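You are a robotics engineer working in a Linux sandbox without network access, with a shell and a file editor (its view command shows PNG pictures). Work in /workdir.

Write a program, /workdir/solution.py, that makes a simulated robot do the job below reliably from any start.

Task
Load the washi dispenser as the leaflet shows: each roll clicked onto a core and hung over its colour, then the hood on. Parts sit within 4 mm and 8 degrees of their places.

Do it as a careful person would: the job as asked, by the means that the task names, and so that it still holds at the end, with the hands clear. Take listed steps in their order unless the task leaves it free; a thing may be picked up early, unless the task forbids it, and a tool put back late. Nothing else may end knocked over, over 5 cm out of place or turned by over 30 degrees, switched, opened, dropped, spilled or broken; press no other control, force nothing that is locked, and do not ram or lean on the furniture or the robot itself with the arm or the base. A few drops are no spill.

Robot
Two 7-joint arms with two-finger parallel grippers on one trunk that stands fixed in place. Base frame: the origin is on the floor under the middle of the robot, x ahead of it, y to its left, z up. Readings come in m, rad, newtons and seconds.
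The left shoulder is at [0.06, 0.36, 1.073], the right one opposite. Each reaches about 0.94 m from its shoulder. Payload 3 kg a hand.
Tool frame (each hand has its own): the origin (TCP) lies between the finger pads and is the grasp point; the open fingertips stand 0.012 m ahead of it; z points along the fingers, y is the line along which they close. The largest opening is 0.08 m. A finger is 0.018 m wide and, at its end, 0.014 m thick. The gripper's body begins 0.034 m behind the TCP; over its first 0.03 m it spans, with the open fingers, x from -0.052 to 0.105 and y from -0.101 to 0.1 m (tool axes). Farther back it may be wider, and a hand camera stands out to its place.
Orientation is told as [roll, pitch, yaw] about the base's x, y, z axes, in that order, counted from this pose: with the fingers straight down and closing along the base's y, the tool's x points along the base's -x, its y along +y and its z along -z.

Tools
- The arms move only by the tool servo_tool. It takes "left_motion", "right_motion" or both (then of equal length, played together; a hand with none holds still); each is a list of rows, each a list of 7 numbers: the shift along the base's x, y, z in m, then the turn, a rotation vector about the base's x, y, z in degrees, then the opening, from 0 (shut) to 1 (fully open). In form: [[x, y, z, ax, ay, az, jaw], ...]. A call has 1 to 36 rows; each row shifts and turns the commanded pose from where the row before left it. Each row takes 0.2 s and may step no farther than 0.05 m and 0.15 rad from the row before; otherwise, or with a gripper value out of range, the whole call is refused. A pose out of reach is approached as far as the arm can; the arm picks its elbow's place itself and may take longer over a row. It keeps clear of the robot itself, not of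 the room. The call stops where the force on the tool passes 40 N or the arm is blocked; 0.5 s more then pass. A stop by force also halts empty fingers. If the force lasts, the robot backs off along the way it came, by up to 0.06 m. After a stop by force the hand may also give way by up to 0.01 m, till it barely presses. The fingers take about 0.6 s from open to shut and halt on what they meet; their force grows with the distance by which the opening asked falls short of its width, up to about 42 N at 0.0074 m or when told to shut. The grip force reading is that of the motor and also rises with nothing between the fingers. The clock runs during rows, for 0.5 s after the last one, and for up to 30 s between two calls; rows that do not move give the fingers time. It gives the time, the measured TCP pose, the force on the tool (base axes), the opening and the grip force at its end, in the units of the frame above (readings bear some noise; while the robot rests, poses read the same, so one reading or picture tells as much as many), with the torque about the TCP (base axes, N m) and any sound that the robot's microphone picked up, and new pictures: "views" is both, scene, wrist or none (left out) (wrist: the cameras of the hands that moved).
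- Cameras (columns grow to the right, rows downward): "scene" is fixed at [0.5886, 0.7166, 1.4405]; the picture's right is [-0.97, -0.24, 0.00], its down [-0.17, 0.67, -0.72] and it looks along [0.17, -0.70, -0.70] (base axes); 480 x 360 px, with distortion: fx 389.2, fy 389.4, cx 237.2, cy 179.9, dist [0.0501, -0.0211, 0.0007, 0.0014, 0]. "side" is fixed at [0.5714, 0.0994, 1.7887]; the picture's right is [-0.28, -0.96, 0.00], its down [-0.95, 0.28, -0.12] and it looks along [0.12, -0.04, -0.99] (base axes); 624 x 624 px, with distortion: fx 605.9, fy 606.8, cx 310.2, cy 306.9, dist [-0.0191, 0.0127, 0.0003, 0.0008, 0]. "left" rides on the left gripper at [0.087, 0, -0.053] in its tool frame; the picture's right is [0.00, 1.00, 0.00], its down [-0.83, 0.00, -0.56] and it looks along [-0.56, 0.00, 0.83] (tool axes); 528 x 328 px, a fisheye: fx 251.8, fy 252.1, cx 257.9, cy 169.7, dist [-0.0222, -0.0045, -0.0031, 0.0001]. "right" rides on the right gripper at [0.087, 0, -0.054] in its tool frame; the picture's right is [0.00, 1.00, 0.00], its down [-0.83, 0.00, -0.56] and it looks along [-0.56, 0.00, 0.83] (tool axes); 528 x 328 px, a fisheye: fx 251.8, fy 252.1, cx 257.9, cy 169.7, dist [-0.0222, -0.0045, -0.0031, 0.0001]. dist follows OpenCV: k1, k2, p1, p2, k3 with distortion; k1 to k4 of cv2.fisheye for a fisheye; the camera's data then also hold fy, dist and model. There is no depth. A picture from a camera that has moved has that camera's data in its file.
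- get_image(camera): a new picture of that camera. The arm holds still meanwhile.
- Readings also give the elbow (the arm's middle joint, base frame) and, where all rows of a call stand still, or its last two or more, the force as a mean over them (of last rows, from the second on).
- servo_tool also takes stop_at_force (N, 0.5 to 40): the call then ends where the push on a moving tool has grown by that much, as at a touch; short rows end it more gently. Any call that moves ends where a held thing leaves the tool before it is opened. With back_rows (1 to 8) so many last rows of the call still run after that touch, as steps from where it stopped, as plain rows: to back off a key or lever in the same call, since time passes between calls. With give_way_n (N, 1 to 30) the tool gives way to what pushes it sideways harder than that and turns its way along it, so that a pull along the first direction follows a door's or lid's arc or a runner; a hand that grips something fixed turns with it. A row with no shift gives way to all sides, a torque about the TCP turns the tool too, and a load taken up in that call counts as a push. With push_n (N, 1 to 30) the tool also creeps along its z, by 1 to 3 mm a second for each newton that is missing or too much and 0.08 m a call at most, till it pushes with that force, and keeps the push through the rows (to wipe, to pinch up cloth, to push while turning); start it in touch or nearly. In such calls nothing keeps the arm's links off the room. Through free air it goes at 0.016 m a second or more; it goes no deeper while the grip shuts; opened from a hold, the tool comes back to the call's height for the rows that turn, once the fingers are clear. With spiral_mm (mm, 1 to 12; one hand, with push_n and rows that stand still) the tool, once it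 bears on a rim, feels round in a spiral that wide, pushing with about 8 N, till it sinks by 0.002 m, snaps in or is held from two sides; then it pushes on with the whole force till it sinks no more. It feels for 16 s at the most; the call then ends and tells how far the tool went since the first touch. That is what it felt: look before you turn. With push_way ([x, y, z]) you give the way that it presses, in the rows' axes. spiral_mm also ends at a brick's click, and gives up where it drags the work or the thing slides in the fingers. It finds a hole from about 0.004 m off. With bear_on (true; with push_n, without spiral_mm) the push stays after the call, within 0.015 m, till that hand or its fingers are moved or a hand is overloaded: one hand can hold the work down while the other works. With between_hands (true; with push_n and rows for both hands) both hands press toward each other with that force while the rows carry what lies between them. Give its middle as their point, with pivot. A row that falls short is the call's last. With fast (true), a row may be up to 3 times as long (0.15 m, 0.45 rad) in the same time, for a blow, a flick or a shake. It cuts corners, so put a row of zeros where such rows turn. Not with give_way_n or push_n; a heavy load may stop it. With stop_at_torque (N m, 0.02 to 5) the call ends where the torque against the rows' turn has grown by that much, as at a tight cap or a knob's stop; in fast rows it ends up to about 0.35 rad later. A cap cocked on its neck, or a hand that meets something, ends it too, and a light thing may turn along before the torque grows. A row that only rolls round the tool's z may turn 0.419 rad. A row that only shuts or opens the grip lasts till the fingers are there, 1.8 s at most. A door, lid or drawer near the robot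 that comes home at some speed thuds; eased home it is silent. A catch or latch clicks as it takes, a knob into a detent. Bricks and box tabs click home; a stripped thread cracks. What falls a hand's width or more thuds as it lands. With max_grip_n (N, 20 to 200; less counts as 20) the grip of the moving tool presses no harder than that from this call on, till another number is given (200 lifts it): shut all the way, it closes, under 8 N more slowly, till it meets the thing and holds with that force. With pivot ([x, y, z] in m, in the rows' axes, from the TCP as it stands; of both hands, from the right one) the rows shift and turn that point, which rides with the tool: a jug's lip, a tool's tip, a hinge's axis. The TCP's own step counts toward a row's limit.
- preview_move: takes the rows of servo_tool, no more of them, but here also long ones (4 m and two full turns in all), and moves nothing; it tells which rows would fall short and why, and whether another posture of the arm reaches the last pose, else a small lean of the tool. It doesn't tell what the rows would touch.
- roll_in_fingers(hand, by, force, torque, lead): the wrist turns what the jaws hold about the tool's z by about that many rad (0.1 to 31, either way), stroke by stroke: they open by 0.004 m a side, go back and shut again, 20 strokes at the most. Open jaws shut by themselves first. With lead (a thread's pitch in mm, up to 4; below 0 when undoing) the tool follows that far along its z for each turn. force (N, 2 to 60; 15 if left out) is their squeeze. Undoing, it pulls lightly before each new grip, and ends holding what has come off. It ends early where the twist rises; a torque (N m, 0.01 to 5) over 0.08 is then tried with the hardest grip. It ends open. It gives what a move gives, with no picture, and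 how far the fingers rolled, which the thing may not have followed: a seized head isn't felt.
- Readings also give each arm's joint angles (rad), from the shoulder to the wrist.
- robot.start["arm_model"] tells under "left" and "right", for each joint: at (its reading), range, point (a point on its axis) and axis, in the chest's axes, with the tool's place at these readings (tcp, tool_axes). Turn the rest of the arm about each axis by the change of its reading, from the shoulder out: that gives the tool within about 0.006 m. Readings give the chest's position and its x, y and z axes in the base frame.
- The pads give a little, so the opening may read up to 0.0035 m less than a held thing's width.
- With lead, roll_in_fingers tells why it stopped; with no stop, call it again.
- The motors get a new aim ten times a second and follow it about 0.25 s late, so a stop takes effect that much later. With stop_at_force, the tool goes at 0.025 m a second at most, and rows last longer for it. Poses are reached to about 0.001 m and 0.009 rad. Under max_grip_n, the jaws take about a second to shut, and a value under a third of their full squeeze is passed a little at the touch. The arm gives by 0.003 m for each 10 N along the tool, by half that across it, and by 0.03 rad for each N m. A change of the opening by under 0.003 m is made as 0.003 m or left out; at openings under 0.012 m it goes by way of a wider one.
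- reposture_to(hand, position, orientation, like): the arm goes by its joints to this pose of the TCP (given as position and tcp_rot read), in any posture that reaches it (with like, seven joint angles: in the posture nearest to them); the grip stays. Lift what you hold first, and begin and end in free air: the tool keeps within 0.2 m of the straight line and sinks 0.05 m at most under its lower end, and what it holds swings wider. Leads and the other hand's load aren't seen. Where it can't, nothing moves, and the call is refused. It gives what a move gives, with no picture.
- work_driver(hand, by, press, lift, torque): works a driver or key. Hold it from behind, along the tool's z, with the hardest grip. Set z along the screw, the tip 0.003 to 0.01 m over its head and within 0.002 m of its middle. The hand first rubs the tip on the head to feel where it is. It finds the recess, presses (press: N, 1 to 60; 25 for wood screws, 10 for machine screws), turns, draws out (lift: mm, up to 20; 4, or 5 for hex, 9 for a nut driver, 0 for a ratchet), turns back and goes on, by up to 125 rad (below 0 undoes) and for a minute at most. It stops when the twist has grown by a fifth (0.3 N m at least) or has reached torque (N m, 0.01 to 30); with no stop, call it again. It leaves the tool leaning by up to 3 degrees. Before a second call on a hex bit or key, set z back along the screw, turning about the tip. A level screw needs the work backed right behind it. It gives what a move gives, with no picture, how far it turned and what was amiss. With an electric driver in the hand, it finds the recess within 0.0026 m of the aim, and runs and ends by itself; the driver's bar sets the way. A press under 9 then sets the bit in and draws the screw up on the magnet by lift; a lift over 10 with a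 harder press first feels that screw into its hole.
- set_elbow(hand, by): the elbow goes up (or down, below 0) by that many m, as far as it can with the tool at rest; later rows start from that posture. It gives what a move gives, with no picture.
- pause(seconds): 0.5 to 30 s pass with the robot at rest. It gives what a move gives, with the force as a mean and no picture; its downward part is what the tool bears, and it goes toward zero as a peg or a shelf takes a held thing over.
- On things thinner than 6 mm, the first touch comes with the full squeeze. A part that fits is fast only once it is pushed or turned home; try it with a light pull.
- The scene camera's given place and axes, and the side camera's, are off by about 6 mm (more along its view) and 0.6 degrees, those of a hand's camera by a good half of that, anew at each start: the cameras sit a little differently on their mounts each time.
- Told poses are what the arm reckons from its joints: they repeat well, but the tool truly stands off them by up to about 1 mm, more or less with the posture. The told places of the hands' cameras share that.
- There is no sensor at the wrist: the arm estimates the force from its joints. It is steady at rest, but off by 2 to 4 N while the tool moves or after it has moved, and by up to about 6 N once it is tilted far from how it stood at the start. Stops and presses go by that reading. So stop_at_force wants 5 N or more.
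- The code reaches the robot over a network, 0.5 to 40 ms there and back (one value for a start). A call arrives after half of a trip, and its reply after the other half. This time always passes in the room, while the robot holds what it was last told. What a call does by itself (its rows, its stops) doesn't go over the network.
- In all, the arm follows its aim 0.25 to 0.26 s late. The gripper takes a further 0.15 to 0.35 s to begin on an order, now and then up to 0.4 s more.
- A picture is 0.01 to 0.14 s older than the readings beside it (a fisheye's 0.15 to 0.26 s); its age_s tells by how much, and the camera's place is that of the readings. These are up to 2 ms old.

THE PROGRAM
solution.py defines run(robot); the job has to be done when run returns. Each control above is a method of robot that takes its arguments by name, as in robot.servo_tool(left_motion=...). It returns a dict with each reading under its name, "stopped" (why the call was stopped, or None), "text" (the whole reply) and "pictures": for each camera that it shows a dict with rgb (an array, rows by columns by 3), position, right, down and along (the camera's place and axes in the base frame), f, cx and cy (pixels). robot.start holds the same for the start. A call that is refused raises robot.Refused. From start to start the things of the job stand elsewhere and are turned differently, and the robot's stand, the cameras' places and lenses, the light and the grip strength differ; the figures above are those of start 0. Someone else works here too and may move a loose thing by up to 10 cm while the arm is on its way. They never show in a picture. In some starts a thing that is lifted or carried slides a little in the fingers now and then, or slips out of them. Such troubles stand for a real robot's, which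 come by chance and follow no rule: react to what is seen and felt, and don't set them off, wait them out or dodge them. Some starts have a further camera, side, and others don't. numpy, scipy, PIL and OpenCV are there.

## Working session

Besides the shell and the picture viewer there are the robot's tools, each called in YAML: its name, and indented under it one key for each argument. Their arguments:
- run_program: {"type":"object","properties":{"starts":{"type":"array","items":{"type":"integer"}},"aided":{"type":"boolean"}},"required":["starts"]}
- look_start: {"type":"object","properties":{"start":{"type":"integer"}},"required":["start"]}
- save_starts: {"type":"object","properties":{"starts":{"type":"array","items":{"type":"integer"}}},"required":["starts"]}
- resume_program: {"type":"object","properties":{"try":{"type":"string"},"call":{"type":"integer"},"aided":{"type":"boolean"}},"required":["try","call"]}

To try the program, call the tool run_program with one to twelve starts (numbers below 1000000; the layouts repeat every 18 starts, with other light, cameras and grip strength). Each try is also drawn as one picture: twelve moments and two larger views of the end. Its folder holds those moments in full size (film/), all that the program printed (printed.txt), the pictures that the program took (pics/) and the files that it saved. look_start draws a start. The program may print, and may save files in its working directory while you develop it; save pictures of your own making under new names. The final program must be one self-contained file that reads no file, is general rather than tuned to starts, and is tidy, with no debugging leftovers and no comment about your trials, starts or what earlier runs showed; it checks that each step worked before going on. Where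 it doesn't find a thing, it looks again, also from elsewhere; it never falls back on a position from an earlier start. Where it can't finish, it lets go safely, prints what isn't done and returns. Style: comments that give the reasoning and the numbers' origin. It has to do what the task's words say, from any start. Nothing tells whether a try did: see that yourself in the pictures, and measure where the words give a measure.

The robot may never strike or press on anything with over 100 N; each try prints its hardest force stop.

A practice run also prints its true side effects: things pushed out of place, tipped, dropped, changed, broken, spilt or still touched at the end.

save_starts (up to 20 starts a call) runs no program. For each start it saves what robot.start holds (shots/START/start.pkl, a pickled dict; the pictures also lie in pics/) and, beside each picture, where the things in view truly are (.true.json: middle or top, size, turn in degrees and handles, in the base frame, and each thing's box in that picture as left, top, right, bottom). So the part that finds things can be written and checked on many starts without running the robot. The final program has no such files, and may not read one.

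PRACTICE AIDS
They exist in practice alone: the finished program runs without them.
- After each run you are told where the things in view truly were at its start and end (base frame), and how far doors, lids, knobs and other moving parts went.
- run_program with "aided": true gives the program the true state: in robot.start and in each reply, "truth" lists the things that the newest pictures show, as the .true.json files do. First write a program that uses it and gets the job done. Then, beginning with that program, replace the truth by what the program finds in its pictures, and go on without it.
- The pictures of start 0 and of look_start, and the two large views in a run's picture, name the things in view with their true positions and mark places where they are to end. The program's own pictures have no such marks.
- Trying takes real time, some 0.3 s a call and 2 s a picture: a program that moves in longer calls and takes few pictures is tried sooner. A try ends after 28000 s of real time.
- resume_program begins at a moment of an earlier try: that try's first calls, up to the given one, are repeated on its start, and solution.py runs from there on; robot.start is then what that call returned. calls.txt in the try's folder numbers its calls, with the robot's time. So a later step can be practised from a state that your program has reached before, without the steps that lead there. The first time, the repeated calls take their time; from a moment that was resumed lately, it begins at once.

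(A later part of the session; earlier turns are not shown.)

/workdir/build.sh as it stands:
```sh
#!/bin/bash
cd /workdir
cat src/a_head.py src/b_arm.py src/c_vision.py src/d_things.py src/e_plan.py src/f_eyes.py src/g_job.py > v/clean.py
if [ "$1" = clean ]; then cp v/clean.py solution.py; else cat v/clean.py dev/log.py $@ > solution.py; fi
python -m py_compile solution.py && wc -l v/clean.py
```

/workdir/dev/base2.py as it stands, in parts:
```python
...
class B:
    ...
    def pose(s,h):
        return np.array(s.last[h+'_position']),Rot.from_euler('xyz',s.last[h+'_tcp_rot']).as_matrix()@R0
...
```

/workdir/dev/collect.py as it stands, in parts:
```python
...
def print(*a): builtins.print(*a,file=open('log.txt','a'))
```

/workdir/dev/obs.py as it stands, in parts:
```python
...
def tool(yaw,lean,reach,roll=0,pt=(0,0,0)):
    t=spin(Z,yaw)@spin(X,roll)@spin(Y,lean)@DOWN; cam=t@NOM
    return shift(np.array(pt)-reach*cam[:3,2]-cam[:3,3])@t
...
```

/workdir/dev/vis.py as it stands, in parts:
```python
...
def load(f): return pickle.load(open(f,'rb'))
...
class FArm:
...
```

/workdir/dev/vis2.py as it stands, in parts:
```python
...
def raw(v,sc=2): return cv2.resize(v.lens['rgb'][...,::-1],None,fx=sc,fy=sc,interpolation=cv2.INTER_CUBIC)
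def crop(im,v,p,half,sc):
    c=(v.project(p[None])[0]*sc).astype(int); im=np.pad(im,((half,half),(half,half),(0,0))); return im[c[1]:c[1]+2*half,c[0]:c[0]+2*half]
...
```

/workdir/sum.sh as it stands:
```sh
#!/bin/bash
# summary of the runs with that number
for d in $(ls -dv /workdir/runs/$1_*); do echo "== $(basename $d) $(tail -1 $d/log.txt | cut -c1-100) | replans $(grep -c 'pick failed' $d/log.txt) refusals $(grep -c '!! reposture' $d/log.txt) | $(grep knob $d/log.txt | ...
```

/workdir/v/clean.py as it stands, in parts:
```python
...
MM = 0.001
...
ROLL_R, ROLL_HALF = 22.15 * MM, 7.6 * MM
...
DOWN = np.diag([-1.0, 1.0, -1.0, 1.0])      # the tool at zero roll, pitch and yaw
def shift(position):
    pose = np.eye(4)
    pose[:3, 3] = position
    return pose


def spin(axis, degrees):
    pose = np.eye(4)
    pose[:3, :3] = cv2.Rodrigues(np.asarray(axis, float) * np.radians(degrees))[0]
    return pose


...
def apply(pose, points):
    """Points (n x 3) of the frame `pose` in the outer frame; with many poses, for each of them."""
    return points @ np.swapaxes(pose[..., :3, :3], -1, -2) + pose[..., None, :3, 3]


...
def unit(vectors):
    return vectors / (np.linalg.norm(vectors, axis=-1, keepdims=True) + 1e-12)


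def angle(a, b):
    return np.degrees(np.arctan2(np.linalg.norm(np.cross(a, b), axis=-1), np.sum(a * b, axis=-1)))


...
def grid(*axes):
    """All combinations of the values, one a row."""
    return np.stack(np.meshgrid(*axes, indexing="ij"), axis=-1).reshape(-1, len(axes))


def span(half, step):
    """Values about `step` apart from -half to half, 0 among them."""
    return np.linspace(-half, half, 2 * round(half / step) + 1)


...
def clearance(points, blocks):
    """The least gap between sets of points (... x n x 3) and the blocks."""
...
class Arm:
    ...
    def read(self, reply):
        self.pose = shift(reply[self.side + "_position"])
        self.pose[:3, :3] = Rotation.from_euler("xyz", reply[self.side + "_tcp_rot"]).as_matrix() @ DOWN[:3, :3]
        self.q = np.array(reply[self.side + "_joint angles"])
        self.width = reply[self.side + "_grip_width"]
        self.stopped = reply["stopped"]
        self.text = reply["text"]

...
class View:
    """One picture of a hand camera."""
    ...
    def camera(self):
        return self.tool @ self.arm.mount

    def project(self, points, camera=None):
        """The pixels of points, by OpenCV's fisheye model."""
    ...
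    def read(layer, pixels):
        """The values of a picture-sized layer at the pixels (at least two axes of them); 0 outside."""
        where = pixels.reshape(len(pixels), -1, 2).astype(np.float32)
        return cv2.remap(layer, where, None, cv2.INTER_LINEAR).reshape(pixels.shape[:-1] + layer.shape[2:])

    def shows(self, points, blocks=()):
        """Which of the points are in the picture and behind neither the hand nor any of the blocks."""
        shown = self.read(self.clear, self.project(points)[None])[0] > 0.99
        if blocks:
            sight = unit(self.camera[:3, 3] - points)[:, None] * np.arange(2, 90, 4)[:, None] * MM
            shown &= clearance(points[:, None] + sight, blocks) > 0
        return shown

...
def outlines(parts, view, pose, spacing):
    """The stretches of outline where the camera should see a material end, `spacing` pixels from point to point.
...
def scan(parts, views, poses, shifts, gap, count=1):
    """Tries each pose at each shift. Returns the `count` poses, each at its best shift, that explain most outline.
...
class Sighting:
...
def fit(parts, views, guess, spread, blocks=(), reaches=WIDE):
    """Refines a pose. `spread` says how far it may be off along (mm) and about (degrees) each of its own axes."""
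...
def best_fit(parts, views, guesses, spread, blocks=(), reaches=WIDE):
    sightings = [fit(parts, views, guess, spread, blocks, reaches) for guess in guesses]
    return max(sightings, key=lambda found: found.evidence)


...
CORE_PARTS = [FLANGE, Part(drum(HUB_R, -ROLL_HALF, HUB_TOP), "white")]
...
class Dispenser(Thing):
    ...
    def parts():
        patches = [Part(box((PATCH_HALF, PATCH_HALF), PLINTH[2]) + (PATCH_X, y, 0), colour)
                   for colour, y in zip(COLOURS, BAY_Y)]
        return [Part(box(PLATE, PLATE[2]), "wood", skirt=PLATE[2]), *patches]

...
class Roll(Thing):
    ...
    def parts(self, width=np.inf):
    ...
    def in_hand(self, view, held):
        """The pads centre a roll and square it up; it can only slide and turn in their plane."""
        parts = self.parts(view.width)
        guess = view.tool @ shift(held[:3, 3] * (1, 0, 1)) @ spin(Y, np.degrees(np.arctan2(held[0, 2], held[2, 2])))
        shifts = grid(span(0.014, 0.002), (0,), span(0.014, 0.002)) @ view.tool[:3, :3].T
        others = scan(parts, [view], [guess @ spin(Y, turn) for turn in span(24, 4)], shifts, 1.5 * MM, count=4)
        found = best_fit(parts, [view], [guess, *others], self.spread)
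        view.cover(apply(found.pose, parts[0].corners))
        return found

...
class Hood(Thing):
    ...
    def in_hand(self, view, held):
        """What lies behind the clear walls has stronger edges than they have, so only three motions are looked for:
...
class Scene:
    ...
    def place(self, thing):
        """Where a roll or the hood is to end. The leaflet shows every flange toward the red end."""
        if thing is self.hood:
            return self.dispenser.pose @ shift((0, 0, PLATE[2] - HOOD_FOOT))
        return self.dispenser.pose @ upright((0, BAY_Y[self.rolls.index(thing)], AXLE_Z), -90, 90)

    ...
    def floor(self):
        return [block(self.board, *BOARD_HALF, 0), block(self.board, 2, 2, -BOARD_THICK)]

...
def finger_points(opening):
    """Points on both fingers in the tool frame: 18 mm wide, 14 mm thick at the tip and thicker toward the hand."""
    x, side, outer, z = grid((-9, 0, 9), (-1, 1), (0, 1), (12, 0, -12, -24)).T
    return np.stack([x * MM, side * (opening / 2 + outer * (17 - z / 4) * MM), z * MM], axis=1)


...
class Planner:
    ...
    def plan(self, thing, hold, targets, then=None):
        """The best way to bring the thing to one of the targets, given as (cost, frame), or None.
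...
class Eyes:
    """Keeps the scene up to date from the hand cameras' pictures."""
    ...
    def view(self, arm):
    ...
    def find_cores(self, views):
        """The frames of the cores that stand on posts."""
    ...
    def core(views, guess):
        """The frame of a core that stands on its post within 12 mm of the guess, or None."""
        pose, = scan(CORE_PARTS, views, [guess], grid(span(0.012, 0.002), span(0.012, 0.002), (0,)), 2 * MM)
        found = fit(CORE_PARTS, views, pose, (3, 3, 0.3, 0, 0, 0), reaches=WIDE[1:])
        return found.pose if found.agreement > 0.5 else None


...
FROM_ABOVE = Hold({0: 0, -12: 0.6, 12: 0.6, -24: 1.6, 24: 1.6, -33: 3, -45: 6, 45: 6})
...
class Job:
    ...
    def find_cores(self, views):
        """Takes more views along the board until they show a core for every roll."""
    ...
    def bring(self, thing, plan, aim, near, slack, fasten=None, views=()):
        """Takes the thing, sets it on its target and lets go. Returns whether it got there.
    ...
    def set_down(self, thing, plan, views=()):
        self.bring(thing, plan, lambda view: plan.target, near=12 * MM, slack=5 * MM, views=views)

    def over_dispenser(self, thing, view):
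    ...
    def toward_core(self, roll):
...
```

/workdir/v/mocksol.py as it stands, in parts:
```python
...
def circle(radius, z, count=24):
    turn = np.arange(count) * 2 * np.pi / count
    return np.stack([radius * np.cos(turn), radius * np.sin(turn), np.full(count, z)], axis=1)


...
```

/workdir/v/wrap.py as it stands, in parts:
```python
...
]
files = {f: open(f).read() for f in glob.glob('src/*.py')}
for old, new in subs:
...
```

run_program:
  starts: [2022]
  aided: true

```text
start 2022: the program ran to its end; ended at 720 s after 384 calls; force stops 0; side effects: none; picture: runs/035_start2022/film.png
truly, at the start (base frame, m): tape core middle [0.59, 0.14, 0.79], turned 90.0 degrees; tape core middle [0.59, 0.218, 0.79], turned 90.0 degrees; tape core middle [0.59, 0.296, 0.79], turned 90.0 degrees; tape core middle [0.68, 0.14, 0.79], turned 90.0 degrees; tape core middle [0.68, 0.218, 0.79], turned 90.0 degrees; tape core middle [0.68, 0.296, 0.79], turned 90.0 degrees; dust hood middle [0.756, 0.265, 0.788], turned 89.0 degrees; red washi roll middle [0.523, -0.197, 0.756], turned 17.0 degrees; orange washi roll middle [0.729, -0.13, 0.756], turned -27.0 degrees; yellow washi roll middle [0.816, -0.429, 0.747], turned -89.0 degrees; green washi roll middle [0.68, -0.346, 0.756], turned 90.0 degrees; blue washi roll middle [0.772, -0.344, 0.756], turned 173.0 degrees; purple washi roll middle [0.791, -0.208, 0.756], turned 124.0 degrees; washi dispenser middle [0.64, -0.025, 0.772], turned -90.0 degrees; loading board middle [0.64, -0.025, 0.76], turned -90.0 degrees
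truly, at the end (base frame, m): tape core middle [0.638, 0.053, 0.786], turned -1.0 degrees; tape core middle [0.638, 0.021, 0.786], turned 0.0 degrees; tape core middle [0.639, -0.04, 0.786], turned 0.0 degrees; tape core middle [0.638, -0.009, 0.786], turned 0.0 degrees; tape core middle [0.639, -0.071, 0.786], turned 0.0 degrees; tape core middle [0.639, -0.103, 0.786], turned -180.0 degrees; dust hood middle [0.639, -0.024, 0.795], turned 90.0 degrees; red washi roll middle [0.638, 0.053, 0.786], turned -1.0 degrees; orange washi roll middle [0.638, 0.021, 0.786], turned 0.0 degrees; yellow washi roll middle [0.638, -0.009, 0.786], turned -180.0 degrees; green washi roll middle [0.639, -0.04, 0.786], turned 0.0 degrees; blue washi roll middle [0.639, -0.071, 0.786], turned -180.0 degrees; purple washi roll middle [0.639, -0.103, 0.786], turned -180.0 degrees
```

```bash
cd /workdir && ./build.sh clean && d=$(ls -d runs/035_*) && ./sum.sh 035 150 6 && n=$(grep -n "left the tool" $d/log.txt | head -1 | cut -d: -f1) && tail -n +$n $d/log.txt | grep -E "PLAN|in_hand|core |lower" | cut -c1-175 | head -32
```

```text
1697 v/clean.py
== 035_start2022 DONE t=715 cpu 54 views 76 | replans 3 refusals 0 |  knob [-0.1 -0.5 -0.4] ag 0.73 
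108:    lower 2.8 !!!
219:    confirm purple roll !!! LOST ag 0.04 sight 1.00 (0.5982 -0.2056 0.7571 t0) ([0.67, -0.219, 0.757], 1)
221:    !!! missing after bring purple roll
253:      play right 15 aim [ 0.6389 -0.1027  0.8373] err [-96.5  -1.4  -0.1] F [1.8, 1.1, -0.5] w 0.0231 ['stopped in row 6 (right hand): the held th
254:    !!! missing after bring purple roll
PLAN t=638 toward_bay<advance purple roll 0.1s ACROSS left cost 1.0 (0.491 -0.124 0.767 yaw -1 th 45 sl -0) -> (0.639 -0.103 0.794 yaw -90 th -0 sl 0) h 0.842
    in_hand purple roll ag 1.00 slid [ 0.4 -0.3  0.1] turned 1.5 err [-0.2  0.4  0.2] tilt 93
    lower 0.7 
PLAN t=686 cover hood 0.3s BY_KNOB left cost 1.1 (0.755 0.265 0.822 yaw -1 th 0 sl 0) -> (0.638 -0.025 0.830 yaw 0 th 0 sl 0) h 0.895
    in_hand hood ag 0.52 slid [-0.   0.9  0.7] turned 0.1 err [-1.1 -0.5 -0.4] tilt 0 dyaw 0.0
    lower 0.5 
```

```bash
cd /workdir && python3 - <<'EOF'
import glob,re,numpy as np,collections
R=collections.defaultdict(list)
for f in sorted(glob.glob('runs/0[123][0-9]_start*/log.txt')):
    if int(f[5:8])<14: continue
    th=None;view=None;ih=None
    for l in open(f):
        m=re.match(r'PLAN.*toward_core.*-> \(.*th (-?\d+)',l)
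        if m: th=int(m.group(1))
        m=re.match(r'  view (\d+)',l)
        if m: view=int(m.group(1))
        m=re.match(r'    in_hand.*err \[(.*?)\]',l)
        if m: ih=np.array(m.group(1).split(),float)
        m=re.match(r'    core \[(.*)\] ag (\S+)',l)
        if m and th is not None: R[round(th/6)*6].append((np.hypot(*np.array(m.group(1).split(),float)[:2]),np.hypot(*ih[:2]),f[5:-8],view))
for th in sorted(R):
    a=np.array([r[:2] for r in R[th]]); w=max(R[th]) 
    print(th,len(a),'core shift med %.1f max %.1f | in-hand err med %.1f max %.1f'%(np.median(a[:,0]),a[:,0].max(),np.median(a[:,1]),a[:,1].max()),w[2:])
EOF
sed -n 1,30p dev/vis2.py | cut -c1-170
```

```text
-24 20 core shift med 0.7 max 2.0 | in-hand err med 1.3 max 2.9 ('022_start39', 77)
-12 35 core shift med 0.7 max 2.5 | in-hand err med 0.8 max 1.7 ('018_start9', 23)
0 124 core shift med 0.8 max 3.9 | in-hand err med 0.6 max 1.8 ('026_start113', 23)
12 6 core shift med 0.8 max 1.5 | in-hand err med 0.7 max 1.1 ('023_start67', 46)
24 5 core shift med 0.7 max 2.1 | in-hand err med 0.6 max 1.8 ('018_start9', 55)
exec(open('dev/vis.py').read())
exec(compile(open('src/g_job.py').read(),'src/g_job.py','exec'))
def at(run,n):
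    """view n of a new-style run, and the scene as it was believed then"""
    d=load(f'runs/{run}/v{n:03d}.pkl'); a=FArm(d['cam']); a.mount,a.gains,a.pose,a.width=d['mount'],d['gains'],d['tool'],d['width']
    v=View(a,d['pic']); v.d=d; sc=Scene(); sc.board,sc.cores,sc.posts=d['board'],d['cores'],d['posts']
    for t in sc.things: vars(t).update(d['things'][t.name])
    return v,sc
def raw(v,sc=2): return cv2.resize(v.lens['rgb'][...,::-1],None,fx=sc,fy=sc,interpolation=cv2.INTER_CUBIC)
def crop(im,v,p,half,sc):
    c=(v.project(p[None])[0]*sc).astype(int); im=np.pad(im,((half,half),(half,half),(0,0))); return im[c[1]:c[1]+2*half,c[0]:c[0]+2*half]
def planner_for(start,sc):
    st=load(f'shots/{start}/start.pkl'); st.setdefault('stopped',None); st.setdefault('text','')
    class R: pass
    R.start=st; job=Job(R); job.scene=sc; job.planner.scene=sc; job.eyes.scene=sc; return job
```

```bash
cd /workdir && cat > v/t20.py <<'EOF'
exec(open('dev/vis2.py').read())
import json
told=load('runs/035_start2022/v001.pkl'); assert told['cam']=='left'
cal=next(d for d in (load(f) for f in sorted(glob.glob('runs/035_start2022/v0[2-4]*.pkl'))) if d['cam']=='left')
def pic(n,width=0.0415):
    j=json.load(open(f'runs/032_start2022/pics/{n}_left.json')); j=j.get('camera',j)
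    j['rgb']=cv2.imread(f'runs/032_start2022/pics/{n}_left.png')[...,::-1].copy()
    T=shift(j['position']); T[:3,:3]=Rotation.from_matrix(np.transpose([j['right'],j['down'],j['along']])).as_matrix()
    a=FArm('left'); a.mount,a.gains,a.pose,a.width=cal['mount'],cal['gains'],T@np.linalg.inv(told['mount']),width
    return View(a,j)
post=min(cal['posts'],key=lambda p:np.linalg.norm(p[:2,3]-(0.68,0.296)))
if __name__=='__main__':
    print('post',post[:3,3].round(4)); ims=[]
    for n in (364,368,372,384,439,443):
        v=pic(n); c=Eyes.core([v],post)
        ray=post[:3,3]-v.camera[:3,3]
        print(n,'elev %.0f dist %.0f'%(np.degrees(np.arcsin(-unit(ray)[2])),np.linalg.norm(ray)*1e3),'core',None if c is None else ((c[:3,3]-(0.679,0.296,0.79))*1e3).round(1),'tool',v.tool[:3,3].round(4))
        if n in (364,368,439):
            im=raw(v,4)
            for mat,p,_,_ in outlines(CORE_PARTS,v,c,3):
                for q in v.project(p): cv2.circle(im,tuple(((q+0.5)*4).astype(int)),2,(0,0,255),-1)
            ims.append(crop(im,v,c[:3,3],220,4))
    cv2.imwrite('v/c20.png',np.hstack(ims))
EOF
export OMP_NUM_THREADS=1 OPENBLAS_NUM_THREADS=1; python3 v/t20.py
```

```text
post [0.6794 0.2957 0.7898]
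364 elev 16 dist 97 core [ 0.   0.7 -0.8] tool [0.6784 0.2969 0.8393]
368 elev 14 dist 109 core [-0.8  1.2 -0.7] tool [0.6691 0.3026 0.8341]
372 elev 15 dist 108 core [-0.6  0.4 -0.7] tool [0.6693 0.302  0.8344]
384 elev 15 dist 107 core [-0.7  1.2 -0.8] tool [0.6711 0.3018 0.8341]
439 elev 16 dist 98 core [-2.  -0.  -1.3] tool [0.6777 0.2949 0.839 ]
443 elev 17 dist 106 core [-1.6 -1.  -0.8] tool [0.6725 0.2924 0.8357]
```

View /workdir/v/c20.png

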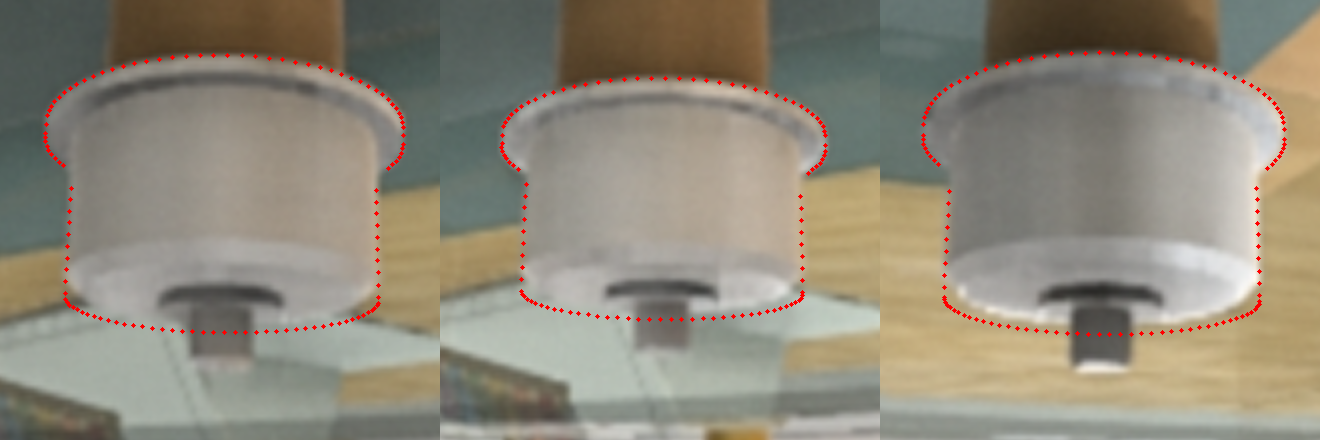

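```bash
cd /workdir && cat > v/t21.py <<'EOF'
__name__='x'
exec(open('v/t20.py').read())
roll=Roll('purple'); ims=[]
for n,lean in ((364,-45),(368,-45),(384,-45),(402,-33),(407,-33),(439,-45),(443,-45)):
  for w in (0.0408,0.042):
    v=pic(n,w)
    held=np.linalg.inv(spin(Y,lean)@DOWN@shift((0,0,-0.003)))
    f=roll.in_hand(v,held); h=np.linalg.inv(v.tool)@f.pose
    v=pic(n,w); g=fit(roll.parts(w),[v],v.tool@held,(1,1,1,8,8,0)); hg=np.linalg.inv(v.tool)@g.pose
    print(n,w,'held',(h[:3,3]*1e3).round(1),'lean %.1f'%angle(h[:3,2],-Z),'ag %.2f ev %.0f sight %.2f'%(f.agreement,f.evidence,f.sight),'| near guess',(hg[:3,3]*1e3).round(1),'lean %.1f'%angle(hg[:3,2],-Z),'ag %.2f ev %.0f'%(g.agreement,g.evidence))
    if w==0.0408 and n in (364,368,402):
        row=[]
        for P in (f.pose,g.pose):
            im=raw(v,3)
            for mat,p,_,_ in outlines(roll.parts(w),v,P,3):
                for q,s in zip(v.project(p),v.shows(p)): cv2.circle(im,tuple(((q+0.5)*3).astype(int)),2,(0,255,0) if s else (0,0,255),-1)
            row.append(crop(im,v,v.tool[:3,3],220,3)[100:340])
        ims.append(np.vstack(row))
cv2.imwrite('v/c21.png',np.hstack(ims))
EOF
export OMP_NUM_THREADS=1 OPENBLAS_NUM_THREADS=1; python3 v/t21.py
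```

```text
364 0.0408 held [-10.2   0.6   6.1] lean 41.6 ag 0.81 ev 56 sight 0.64 | near guess [-0.5  0.8  4. ] lean 48.3 ag 0.28 ev -10
364 0.042 held [-10.1   1.4   5.9] lean 40.8 ag 0.81 ev 54 sight 0.64 | near guess [-0.5  1.2  4.4] lean 49.4 ag 0.25 ev -17
368 0.0408 held [-10.    0.5   6.3] lean 42.4 ag 0.75 ev 54 sight 0.66 | near guess [0.2 0.5 3.9] lean 49.1 ag 0.23 ev -20
368 0.042 held [-9.6  1.4  5.9] lean 41.7 ag 0.76 ev 52 sight 0.63 | near guess [0.3 0.4 4.4] lean 50.6 ag 0.19 ev -30
384 0.0408 held [-7.5  0.9  5.5] lean 41.4 ag 0.83 ev 56 sight 0.60 | near guess [-2.8 -1.3  4.2] lean 44.3 ag 0.45 ev 16
384 0.042 held [-7.5  0.8  5.9] lean 42.4 ag 0.77 ev 52 sight 0.62 | near guess [-2.   0.6  3.3] lean 43.2 ag 0.36 ev 4
402 0.0408 held [-0.6  0.4  3.5] lean 33.8 ag 1.00 ev 27 sight 0.31 | near guess [-0.5  0.3  3.4] lean 33.9 ag 1.00 ev 23
402 0.042 held [-1.4  0.5  3.3] lean 31.9 ag 1.00 ev 32 sight 0.37 | near guess [-0.7  0.3  3.5] lean 33.7 ag 1.00 ev 25
407 0.0408 held [-0.6  0.4  3.6] lean 34.1 ag 1.00 ev 33 sight 0.36 | near guess [-0.4  0.3  3.4] lean 34.0 ag 1.00 ev 26
407 0.042 held [-0.8  0.4  3.8] lean 34.2 ag 1.00 ev 31 sight 0.34 | near guess [-0.6  0.3  3.5] lean 33.9 ag 1.00 ev 26
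439 0.0408 held [-5.2  2.   3.2] lean 39.2 ag 0.94 ev 62 sight 0.57 | near guess [-1.4  1.   4.6] lean 49.5 ag 0.27 ev -12
439 0.042 held [-5.   2.4  3.3] lean 39.6 ag 0.88 ev 58 sight 0.58 | near guess [-2.   0.9  5.1] lean 49.8 ag 0.30 ev -6
443 0.0408 held [-3.5 -0.7  3.5] lean 39.6 ag 0.84 ev 37 sight 0.47 | near guess [0.3 1.  2.4] lean 41.5 ag 0.65 ev 32
443 0.042 held [-3.1 -1.5  3.4] lean 40.4 ag 0.90 ev 56 sight 0.54 | near guess [1.  0.4 3.3] lean 45.3 ag 0.63 ev 40
```

View /workdir/v/c21.png

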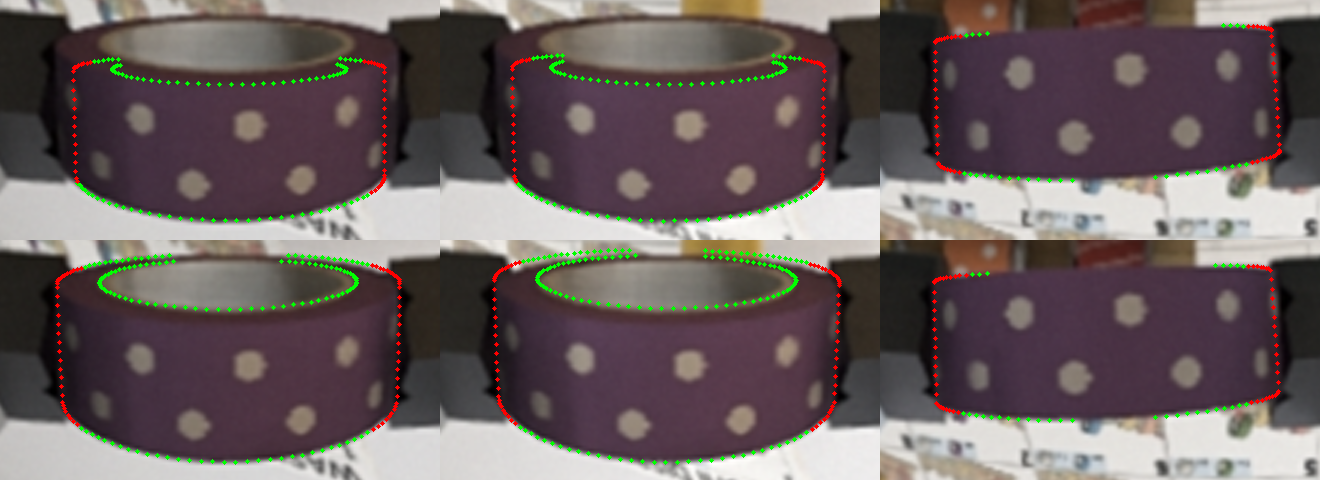

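```bash
cd /workdir && python3 - <<'EOF'
import glob
def sub(old,new):
    hit=[f for f in glob.glob('src/*.py') if old in open(f).read()]; assert len(hit)==1,old
    t=open(hit[0]).read(); assert t.count(old)==1; open(hit[0],'w').write(t.replace(old,new))
sub('''        shifts = grid(span(0.014, 0.002), (0,), span(0.014, 0.002)) @ view.tool[:3, :3].T
        others = scan(parts, [view], [guess @ spin(Y, turn) for turn in span(24, 4)], shifts, 1.5 * MM, count=4)
        found = best_fit(parts, [view], [guess, *others], self.spread)
''','''        if abs(guess[2, 2]) > 0.7 and view.camera[2, 3] < guess[2, 3] - ROLL_HALF:
            # Its underside is in shade and takes on the colour of the ground, so from below it would be mismeasured.
            found = Sighting(guess, 0, 0, 0)
        else:
            shifts = grid(span(0.014, 0.002), (0,), span(0.014, 0.002)) @ view.tool[:3, :3].T
            others = scan(parts, [view], [guess @ spin(Y, turn) for turn in span(24, 4)], shifts, 1.5 * MM, count=4)
            found = best_fit(parts, [view], [guess, *others], self.spread)
''')
sub('''        self.bring(thing, plan, lambda view: plan.target, near=12 * MM, slack=5 * MM, views=views)
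''','''        # A roll that was gripped standing and is laid flat has the fingertips under it: it is let go where they touch.
        under = max(0, -clearance(apply(plan.put, finger_points(plan.hold.width)), self.scene.floor()))
        self.bring(thing, plan, lambda view: plan.target, near=12 * MM + under, slack=5 * MM + under, views=views)
''')
EOF
cat > dev/resume5.py <<'EOF'


def _five(lay_first):
    survey = Job.survey
    def s(self):
        survey(self)
        for r in self.scene.rolls[:5]:
            r.cored, r.placed, r.pose = True, True, self.scene.place(r)
        self.scene.rolls[5].pose = None
        self.scene.rolls[5].last = np.array([0.6, 0.1, 0.76])
    Job.survey = s
    Job.find_cores = lambda self, views: (setattr(self.scene, 'cores', self.eyes.find_cores(views)), setattr(self.scene, 'posts', [shift((x, y, 0.79)) for x in (0.59, 0.68) for y in (0.14, 0.218, 0.296)]))
    if lay_first:
        tc = Job.toward_core
        Job.toward_core = lambda self, roll: abs(roll.pose[2, 2]) > 0.7 and tc(self, roll)
EOF
cat build.sh; (cat dev/resume5.py; echo "_five(False)") > dev/r5a.py; (cat dev/resume5.py; echo "_five(True)") > dev/r5b.py; ./build.sh dev/r5a.py; awk 'length>120' v/clean.py
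```

```text
#!/bin/bash
cd /workdir
cat src/a_head.py src/b_arm.py src/c_vision.py src/d_things.py src/e_plan.py src/f_eyes.py src/g_job.py > v/clean.py
if [ "$1" = clean ]; then cp v/clean.py solution.py; else cat v/clean.py dev/log.py $@ > solution.py; fi
python -m py_compile solution.py && wc -l v/clean.py
1703 v/clean.py
```

resume_program:
  try: "032_start2022"
  call: 294
  aided: true

```text
start 2022: the program ran to its end; ended at 884 s after 162 calls; force stops 1, the hardest at 40 N; side effects: none; picture: runs/036_start2022/film.png
truly, at the start (base frame, m): tape core middle [0.59, 0.14, 0.79], turned 90.0 degrees; tape core middle [0.59, 0.218, 0.79], turned 90.0 degrees; tape core middle [0.59, 0.296, 0.79], turned 90.0 degrees; tape core middle [0.68, 0.14, 0.79], turned 90.0 degrees; tape core middle [0.68, 0.218, 0.79], turned 90.0 degrees; tape core middle [0.68, 0.296, 0.79], turned 90.0 degrees; dust hood middle [0.756, 0.265, 0.788], turned 89.0 degrees; red washi roll middle [0.523, -0.197, 0.756], turned 17.0 degrees; orange washi roll middle [0.729, -0.13, 0.756], turned -27.0 degrees; yellow washi roll middle [0.816, -0.429, 0.747], turned -89.0 degrees; green washi roll middle [0.68, -0.346, 0.756], turned 90.0 degrees; blue washi roll middle [0.772, -0.344, 0.756], turned 173.0 degrees; purple washi roll middle [0.791, -0.208, 0.756], turned 124.0 degrees; washi dispenser middle [0.64, -0.025, 0.772], turned -90.0 degrees; loading board middle [0.64, -0.025, 0.76], turned -90.0 degrees
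truly, at the end (base frame, m): tape core middle [0.638, 0.053, 0.786], turned 0.0 degrees; tape core middle [0.639, 0.021, 0.786], turned 0.0 degrees; tape core middle [0.639, -0.041, 0.786], turned 0.0 degrees; tape core middle [0.639, -0.009, 0.786], turned 0.0 degrees; tape core middle [0.639, -0.072, 0.786], turned 0.0 degrees; tape core middle [0.639, -0.103, 0.786], turned 0.0 degrees; dust hood middle [0.639, -0.025, 0.795], turned 90.0 degrees; red washi roll middle [0.638, 0.053, 0.786], turned 0.0 degrees; orange washi roll middle [0.639, 0.021, 0.786], turned 0.0 degrees; yellow washi roll middle [0.639, -0.009, 0.786], turned 180.0 degrees; green washi roll middle [0.639, -0.041, 0.786], turned 0.0 degrees; blue washi roll middle [0.639, -0.072, 0.786], turned -180.0 degrees; purple washi roll middle [0.639, -0.103, 0.786], turned -180.0 degrees
```

```bash
cd /workdir && d=$(ls -d runs/036_*) && grep -E "PLAN|in_hand|  core |lower|!!|DONE|snap" $d/log.txt | cut -c1-190 | head -32; ./build.sh dev/r5b.py
```

```text
    cores 1 !!!
    search purple roll 0.2s (0.6532 0.1815 0.7649 t88) ag 0.90 sight 1.00 ev 58 err [ 2.2  2.5 -6.1] tilt 90 !!! ([0.651, 0.179, 0.771], 90)
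PLAN t=628 shift_aside<toward_core<advance purple roll 0.0s none
PLAN t=628 toward_core<advance purple roll 0.0s none
PLAN t=628 shift_aside<advance purple roll 0.0s none
PLAN t=628 shift_aside<advance purple roll 0.0s none
PLAN t=628 shift_aside<advance purple roll 11.9s BY_FACES left cost 17.8 (0.650 0.179 0.790 yaw -33 th -0 sl -0) -> (0.517 0.167 0.789 yaw -90 th 20 sl 0) h 0.837
    lower 0.1 
PLAN t=668 shift_aside<toward_core<advance purple roll 11.2s FROM_ABOVE right cost 13.8 (0.506 0.169 0.781 yaw 0 th -42 sl 20) -> (0.510 0.181 0.767 yaw 130 th 45 sl -0) h 0.815
    in_hand purple roll ag 1.00 slid [-0.2 -0.1  1.2] turned 2.9 err [-0.7 -0.1  1.7] tilt 0
    lower 1.3 
PLAN t=709 toward_core<advance purple roll 0.2s FROM_ABOVE left cost 0.4 (0.517 0.173 0.764 yaw -40 th 0 sl -0) -> (0.678 0.295 0.796 yaw -20 th 0 sl -0) h 0.844
    in_hand purple roll ag 0.99 slid [0.5 0.6 0.7] turned 0.3 err [-0.1  0.1  0.2] tilt 1
    core [ 0.5  0.5 -0. ] ag 1.00 sight 0.77
    lower 1.9 
      play left 1 23 aim [0.6783 0.2954 0.7788] err [ 1.2 -0.6 13.6] F [-1.4, 1.4, 2.1] w 0.0429 ['heard: snap', 'stopped in row 1 (left hand): the force on the tool changed by as much as wa
PLAN t=740 toward_bay<advance purple roll 3.1s HALF_WAY left cost 5.3 (0.677 0.297 0.790 yaw -30 th -45 sl -0) -> (0.517 -0.129 0.773 yaw -90 th 44 sl 10) h 0.831
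    in_hand purple roll ag 0.99 slid [ 0.4 -0.8 -0.4] turned 0.9 err [ 0.2 -0.5  0.3] tilt 90
    lower -0.6 
PLAN t=764 toward_bay<advance purple roll 0.1s ACROSS left cost 0.3 (0.517 -0.126 0.773 yaw -90 th 0 sl -0) -> (0.639 -0.103 0.789 yaw -90 th -0 sl 0) h 0.837
    in_hand purple roll ag 0.99 slid [0.5 0.4 0.2] turned 1.2 err [-0.3  0.3 -0. ] tilt 90
    lower 0.4 
PLAN t=802 cover hood 0.2s BY_KNOB left cost 1.2 (0.754 0.265 0.822 yaw -1 th 0 sl -0) -> (0.638 -0.026 0.830 yaw 0 th -0 sl -0) h 0.895
    !!! missing after bring hood
PLAN t=850 cover hood 0.2s BY_KNOB left cost 1.1 (0.755 0.261 0.822 yaw -1 th 0 sl -0) -> (0.638 -0.026 0.830 yaw 0 th -0 sl -0) h 0.895
    in_hand hood ag 0.52 slid [-0.2  0.2  0.5] turned 0.2 err [-0.6  0.2 -0.1] tilt 1 dyaw 0.3
    lower 0.2 
DONE t=880 cpu 57 views 44
1703 v/clean.py
```

resume_program:
  try: "032_start2022"
  call: 294
  aided: true

```text
start 2022: the program ran to its end; ended at 855 s after 139 calls; force stops 0; side effects: none; picture: runs/037_start2022/film.png
truly, at the start (base frame, m): tape core middle [0.59, 0.14, 0.79], turned 90.0 degrees; tape core middle [0.59, 0.218, 0.79], turned 90.0 degrees; tape core middle [0.59, 0.296, 0.79], turned 90.0 degrees; tape core middle [0.68, 0.14, 0.79], turned 90.0 degrees; tape core middle [0.68, 0.218, 0.79], turned 90.0 degrees; tape core middle [0.68, 0.296, 0.79], turned 90.0 degrees; dust hood middle [0.756, 0.265, 0.788], turned 89.0 degrees; red washi roll middle [0.523, -0.197, 0.756], turned 17.0 degrees; orange washi roll middle [0.729, -0.13, 0.756], turned -27.0 degrees; yellow washi roll middle [0.816, -0.429, 0.747], turned -89.0 degrees; green washi roll middle [0.68, -0.346, 0.756], turned 90.0 degrees; blue washi roll middle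 [0.772, -0.344, 0.756], turned 173.0 degrees; purple washi roll middle [0.791, -0.208, 0.756], turned 124.0 degrees; washi dispenser middle [0.64, -0.025, 0.772], turned -90.0 degrees; loading board middle [0.64, -0.025, 0.76], turned -90.0 degrees
truly, at the end (base frame, m): tape core middle [0.638, 0.053, 0.786], turned 0.0 degrees; tape core middle [0.639, 0.021, 0.786], turned 0.0 degrees; tape core middle [0.639, -0.041, 0.786], turned 0.0 degrees; tape core middle [0.639, -0.009, 0.786], turned 0.0 degrees; tape core middle [0.639, -0.072, 0.786], turned 0.0 degrees; tape core middle [0.639, -0.103, 0.786], turned 0.0 degrees; dust hood middle [0.639, -0.025, 0.795], turned 90.0 degrees; red washi roll middle [0.638, 0.053, 0.786], turned 0.0 degrees; orange washi roll middle [0.639, 0.021, 0.786], turned 0.0 degrees; yellow washi roll middle [0.639, -0.009, 0.786], turned 180.0 degrees; green washi roll middle [0.639, -0.041, 0.786], turned 0.0 degrees; blue washi roll middle [0.639, -0.072, 0.786], turned -180.0 degrees; purple washi roll middle [0.639, -0.103, 0.786], turned -180.0 degrees
```

```bash
cd /workdir && d=$(ls -d runs/037_*) && grep -E "PLAN|in_hand|  core |lower|!!|DONE|snap|confirm purple" $d/log.txt | cut -c1-190 | head -32; ./build.sh clean
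```

```text
    cores 1 !!!
    search purple roll 0.2s (0.6529 0.1811 0.7660 t91) ag 0.94 sight 1.00 ev 63 err [ 1.9  2.1 -5. ] tilt 90 !!! ([0.651, 0.179, 0.771], 90)
PLAN t=629 shift_aside<advance purple roll 0.0s none
PLAN t=629 shift_aside<advance purple roll 0.0s none
PLAN t=629 shift_aside<advance purple roll 12.7s BY_FACES left cost 17.8 (0.650 0.179 0.790 yaw -33 th -0 sl -0) -> (0.517 0.168 0.789 yaw -90 th 20 sl 0) h 0.837
    confirm purple roll True ag 1.00 sight 1.00 (0.6508 0.1792 0.7708 t92) moved 0.7 mm 2.3 deg err [-0.2  0.2 -0.2] tilt 90
    lower -0.0 
PLAN t=669 shift_aside<advance purple roll 18.9s none
PLAN t=669 shift_aside<advance purple roll 22.7s BY_TIPS right cost 13.3 (0.508 0.171 0.779 yaw -0 th -42 sl 20) -> (0.511 0.181 0.765 yaw 130 th 45 sl 0) h 0.813
    confirm purple roll True ag 0.98 sight 1.00 (0.5139 0.1734 0.7710 t90) moved 2.7 mm 1.4 deg err [-1.1 -0.6  0. ] tilt 90
    in_hand purple roll ag 1.00 slid [-0.1  0.5  0.4] turned 1.0 err [-0.4  0.2  0.8] tilt 1
    lower 1.0 
PLAN t=729 toward_core<advance purple roll 0.3s FROM_ABOVE left cost 0.4 (0.517 0.174 0.763 yaw -40 th -0 sl 0) -> (0.678 0.295 0.796 yaw -20 th -0 sl 0) h 0.844
    confirm purple roll True ag 0.97 sight 1.00 (0.5175 0.1736 0.7566 t1) moved 1.3 mm 0.5 deg err [ 0.5 -0.4  0.6] tilt 0
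    in_hand purple roll ag 1.00 slid [0.6 0.2 0.4] turned 0.1 err [ 0.7 -0.4 -0.1] tilt 1
    core [ 1.   0.7 -0. ] ag 0.96 sight 0.77
    lower 1.4 
      play left 1 23 aim [0.6781 0.2957 0.7788] err [ 0.8 -0.3 13.6] F [-1.4, 0.0, 0.3] w 0.0434 ['heard: snap', 'stopped in row 1 (left hand): the force on the tool changed by as much as wa
PLAN t=759 toward_bay<advance purple roll 2.2s HALF_WAY left cost 5.0 (0.677 0.295 0.790 yaw 20 th -45 sl -0) -> (0.517 -0.128 0.773 yaw -90 th 44 sl 10) h 0.841
    confirm purple roll True ag 0.97 sight 1.00 (0.6771 0.2962 0.7891 t0) moved 2.0 mm 0.6 deg err [-0.9  0.2 -0.9] tilt 0
    in_hand purple roll ag 0.97 slid [ 0.6 -0.5  0.3] turned 0.6 err [-0.3 -0.5  0.1] tilt 90
    lower -0.3 
PLAN t=784 toward_bay<advance purple roll 0.1s ACROSS left cost 0.3 (0.518 -0.126 0.774 yaw -90 th 0 sl -0) -> (0.639 -0.104 0.789 yaw -90 th 0 sl -0) h 0.837
    confirm purple roll True ag 0.85 sight 1.00 (0.5171 -0.1258 0.7708 t90) moved 0.5 mm 0.5 deg err [ 0.1  0.2 -0.2] tilt 90
    in_hand purple roll ag 0.99 slid [0.2 0.5 0.3] turned 1.2 err [-0.   0.5  0.5] tilt 90
    lower 0.7 
    confirm purple roll True ag 0.97 sight 0.67 (0.6386 -0.1031 0.7855 t90) moved 1.4 mm 0.5 deg err [-0.4 -0.1 -0.5] tilt 90
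    confirm purple roll True ag 0.76 sight 0.81 (0.6379 -0.1038 0.7857 t90) moved 0.6 mm 0.4 deg err [-1.1 -0.8 -0.3] tilt 90
PLAN t=821 cover hood 0.2s BY_KNOB left cost 1.1 (0.754 0.265 0.822 yaw -1 th 0 sl -0) -> (0.638 -0.026 0.830 yaw 0 th 0 sl 0) h 0.895
    in_hand hood ag 0.55 slid [0.1 0.2 0.5] turned 0.2 err [-0.5 -0.8 -0.4] tilt 0 dyaw 0.3
    lower 0.2 
DONE t=851 cpu 77 views 36
1703 v/clean.py
```

```bash
cd /workdir && cat >> dev/r5a.py <<'EOF'
_sa = Job.shift_aside
Job.shift_aside = lambda self, roll, hold, nh, arms=None: arms is None and _sa(self, roll, hold, nh, arms)
EOF
cat >> dev/r5b.py <<'EOF'
_sa = Job.shift_aside
Job.shift_aside = lambda self, roll, hold, nh, arms=None: _sa(self, roll, FROM_ABOVE, FROM_ABOVE, self.arms[:1]) or _sa(self, roll, hold, nh, arms)
EOF
./build.sh dev/r5a.py
```

```text
1703 v/clean.py
```

resume_program:
  try: "032_start2022"
  call: 311
  aided: true

```text
start 2022: the program ran to its end; ended at 826 s after 118 calls; force stops 0; side effects: none; picture: runs/038_start2022/film.png
truly, at the start (base frame, m): tape core middle [0.59, 0.14, 0.79], turned 90.0 degrees; tape core middle [0.59, 0.218, 0.79], turned 90.0 degrees; tape core middle [0.59, 0.296, 0.79], turned 90.0 degrees; tape core middle [0.68, 0.14, 0.79], turned 90.0 degrees; tape core middle [0.68, 0.218, 0.79], turned 90.0 degrees; tape core middle [0.68, 0.296, 0.79], turned 90.0 degrees; dust hood middle [0.756, 0.265, 0.788], turned 89.0 degrees; red washi roll middle [0.523, -0.197, 0.756], turned 17.0 degrees; orange washi roll middle [0.729, -0.13, 0.756], turned -27.0 degrees; yellow washi roll middle [0.816, -0.429, 0.747], turned -89.0 degrees; green washi roll middle [0.68, -0.346, 0.756], turned 90.0 degrees; blue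 washi roll middle [0.772, -0.344, 0.756], turned 173.0 degrees; purple washi roll middle [0.791, -0.208, 0.756], turned 124.0 degrees; washi dispenser middle [0.64, -0.025, 0.772], turned -90.0 degrees; loading board middle [0.64, -0.025, 0.76], turned -90.0 degrees
truly, at the end (base frame, m): tape core middle [0.639, 0.053, 0.786], turned 0.0 degrees; tape core middle [0.639, 0.021, 0.786], turned 0.0 degrees; tape core middle [0.64, -0.042, 0.786], turned 0.0 degrees; tape core middle [0.639, -0.01, 0.786], turned 0.0 degrees; tape core middle [0.639, -0.073, 0.786], turned 0.0 degrees; tape core middle [0.64, -0.103, 0.786], turned 0.0 degrees; dust hood middle [0.639, -0.026, 0.795], turned 90.0 degrees; red washi roll middle [0.639, 0.053, 0.786], turned 0.0 degrees; orange washi roll middle [0.639, 0.021, 0.786], turned 0.0 degrees; yellow washi roll middle [0.639, -0.01, 0.786], turned 180.0 degrees; green washi roll middle [0.64, -0.042, 0.786], turned 0.0 degrees; blue washi roll middle [0.639, -0.073, 0.786], turned -180.0 degrees; purple washi roll middle [0.64, -0.103, 0.786], turned -180.0 degrees
```

```bash
cd /workdir && d=$(ls -d runs/038_*) && grep -E "PLAN|in_hand|  core |lower|!!|DONE|snap" $d/log.txt | cut -c1-190 | head -12; tail -1 $d/log.txt; ./build.sh dev/r5b.py
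```

```text
    cores 1 !!!
    search purple roll 0.2s (0.5343 0.0741 0.7676 t91) ag 0.84 sight 1.00 ev 28 err [-0.7 -0.9 -3.4] tilt 90 !!! ([0.535, 0.075, 0.771], 90)
PLAN t=669 toward_core<advance purple roll 0.1s FROM_ABOVE left cost 14.6 (0.534 0.071 0.774 yaw -90 th 44 sl 10) -> (0.675 0.297 0.794 yaw -30 th -45 sl 0) h 0.842
    in_hand purple roll ag 0.00 slid [-0. -0. -0.] turned 0.1 err [ 0.5 -0.3  1.1] tilt 0
    core [ 2.5 -0.9 -0.2] ag 0.62 sight 1.00
    lower 14.4 !!!
      play left 2 25 [0, 0, -1] 4 aim [0.6764 0.2979 0.8089] err [ -3.2  -0.5 -13. ] F [-2.5, 0.5, -0.7] w 0.0432 ['the left tool went since the first touch: [-0.0028, -0.0003, -0.0005]', 'h
PLAN t=704 toward_bay<advance purple roll 4.8s HALF_WAY left cost 4.9 (0.676 0.294 0.794 yaw 20 th -39 sl -1) -> (0.536 -0.088 0.773 yaw -135 th 52 sl 0) h 0.841
    in_hand purple roll ag 1.00 slid [ 0.3  0.1 -0.2] turned 0.9 err [-0.  -1.3 -0.1] tilt 90
    lower -0.6 
PLAN t=738 toward_bay<advance purple roll 0.1s ACROSS right cost 0.4 (0.538 -0.086 0.774 yaw 45 th 0 sl 0) -> (0.639 -0.104 0.789 yaw 90 th -0 sl -0) h 0.837
    in_hand purple roll ag 0.98 slid [0.  0.  0.3] turned 0.4 err [-0.8 -0.6  1.2] tilt 90
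DONE t=821 cpu 23 views 32
1703 v/clean.py
```

resume_program:
  try: "032_start2022"
  call: 311
  aided: true

```text
start 2022: the program ran to its end; ended at 936 s after 155 calls; force stops 0; side effects: none; picture: runs/039_start2022/film.png
truly, at the start (base frame, m): tape core middle [0.59, 0.14, 0.79], turned 90.0 degrees; tape core middle [0.59, 0.218, 0.79], turned 90.0 degrees; tape core middle [0.59, 0.296, 0.79], turned 90.0 degrees; tape core middle [0.68, 0.14, 0.79], turned 90.0 degrees; tape core middle [0.68, 0.218, 0.79], turned 90.0 degrees; tape core middle [0.68, 0.296, 0.79], turned 90.0 degrees; dust hood middle [0.756, 0.265, 0.788], turned 89.0 degrees; red washi roll middle [0.523, -0.197, 0.756], turned 17.0 degrees; orange washi roll middle [0.729, -0.13, 0.756], turned -27.0 degrees; yellow washi roll middle [0.816, -0.429, 0.747], turned -89.0 degrees; green washi roll middle [0.68, -0.346, 0.756], turned 90.0 degrees; blue washi roll middle [0.772, -0.344, 0.756], turned 173.0 degrees; purple washi roll middle [0.791, -0.208, 0.756], turned 124.0 degrees; washi dispenser middle [0.64, -0.025, 0.772], turned -90.0 degrees; loading board middle [0.64, -0.025, 0.76], turned -90.0 degrees
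truly, at the end (base frame, m): tape core middle [0.639, 0.053, 0.786], turned 0.0 degrees; tape core middle [0.639, 0.021, 0.786], turned 0.0 degrees; tape core middle [0.639, -0.041, 0.786], turned 0.0 degrees; tape core middle [0.639, -0.009, 0.786], turned 0.0 degrees; tape core middle [0.639, -0.072, 0.786], turned 0.0 degrees; tape core middle [0.639, -0.103, 0.786], turned 0.0 degrees; dust hood middle [0.639, -0.025, 0.795], turned 90.0 degrees; red washi roll middle [0.639, 0.053, 0.786], turned 0.0 degrees; orange washi roll middle [0.639, 0.021, 0.786], turned 0.0 degrees; yellow washi roll middle [0.639, -0.009, 0.786], turned 180.0 degrees; green washi roll middle [0.639, -0.041, 0.786], turned 0.0 degrees; blue washi roll middle [0.639, -0.072, 0.786], turned -180.0 degrees; purple washi roll middle [0.639, -0.103, 0.786], turned 180.0 degrees
```

```bash
cd /workdir && d=$(ls -d runs/039_*) && grep -E "PLAN|in_hand|  core |lower|!!|DONE|snap|confirm purple" $d/log.txt | cut -c1-190 | head -14; tail -1 $d/log.txt; ./build.sh clean
```

```text
    cores 1 !!!
    search purple roll 0.2s (0.5344 0.0736 0.7656 t88) ag 0.86 sight 1.00 ev 28 err [-0.6 -1.4 -5.4] tilt 90 !!! ([0.535, 0.075, 0.771], 90)
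PLAN t=672 shift_aside<advance purple roll 10.7s none
PLAN t=672 shift_aside<advance purple roll 21.2s none
PLAN t=672 shift_aside<advance purple roll 10.9s none
PLAN t=672 shift_aside<advance purple roll 21.4s none
PLAN t=672 shift_aside<advance purple roll 10.8s none
PLAN t=672 shift_aside<advance purple roll 13.2s BY_FACES right cost 15.5 (0.525 0.074 0.787 yaw -180 th 30 sl -0) -> (0.537 0.077 0.790 yaw 90 th 10 sl 0) h 0.838
    confirm purple roll True ag 1.00 sight 1.00 (0.5341 0.0743 0.7699 t90) moved 1.1 mm 0.4 deg err [-0.9 -0.7 -1.1] tilt 90
    lower -0.8 
PLAN t=726 shift_aside<advance purple roll 11.0s none
PLAN t=726 shift_aside<advance purple roll 21.6s none
PLAN t=726 shift_aside<advance purple roll 11.2s none
PLAN t=726 shift_aside<advance purple roll 24.0s BY_TIPS right cost 13.7 (0.531 0.072 0.777 yaw 0 th -44 sl 10) -> (0.532 0.078 0.764 yaw 140 th 45 sl 0) h 0.812
DONE t=932 cpu 181 views 40
1703 v/clean.py
```

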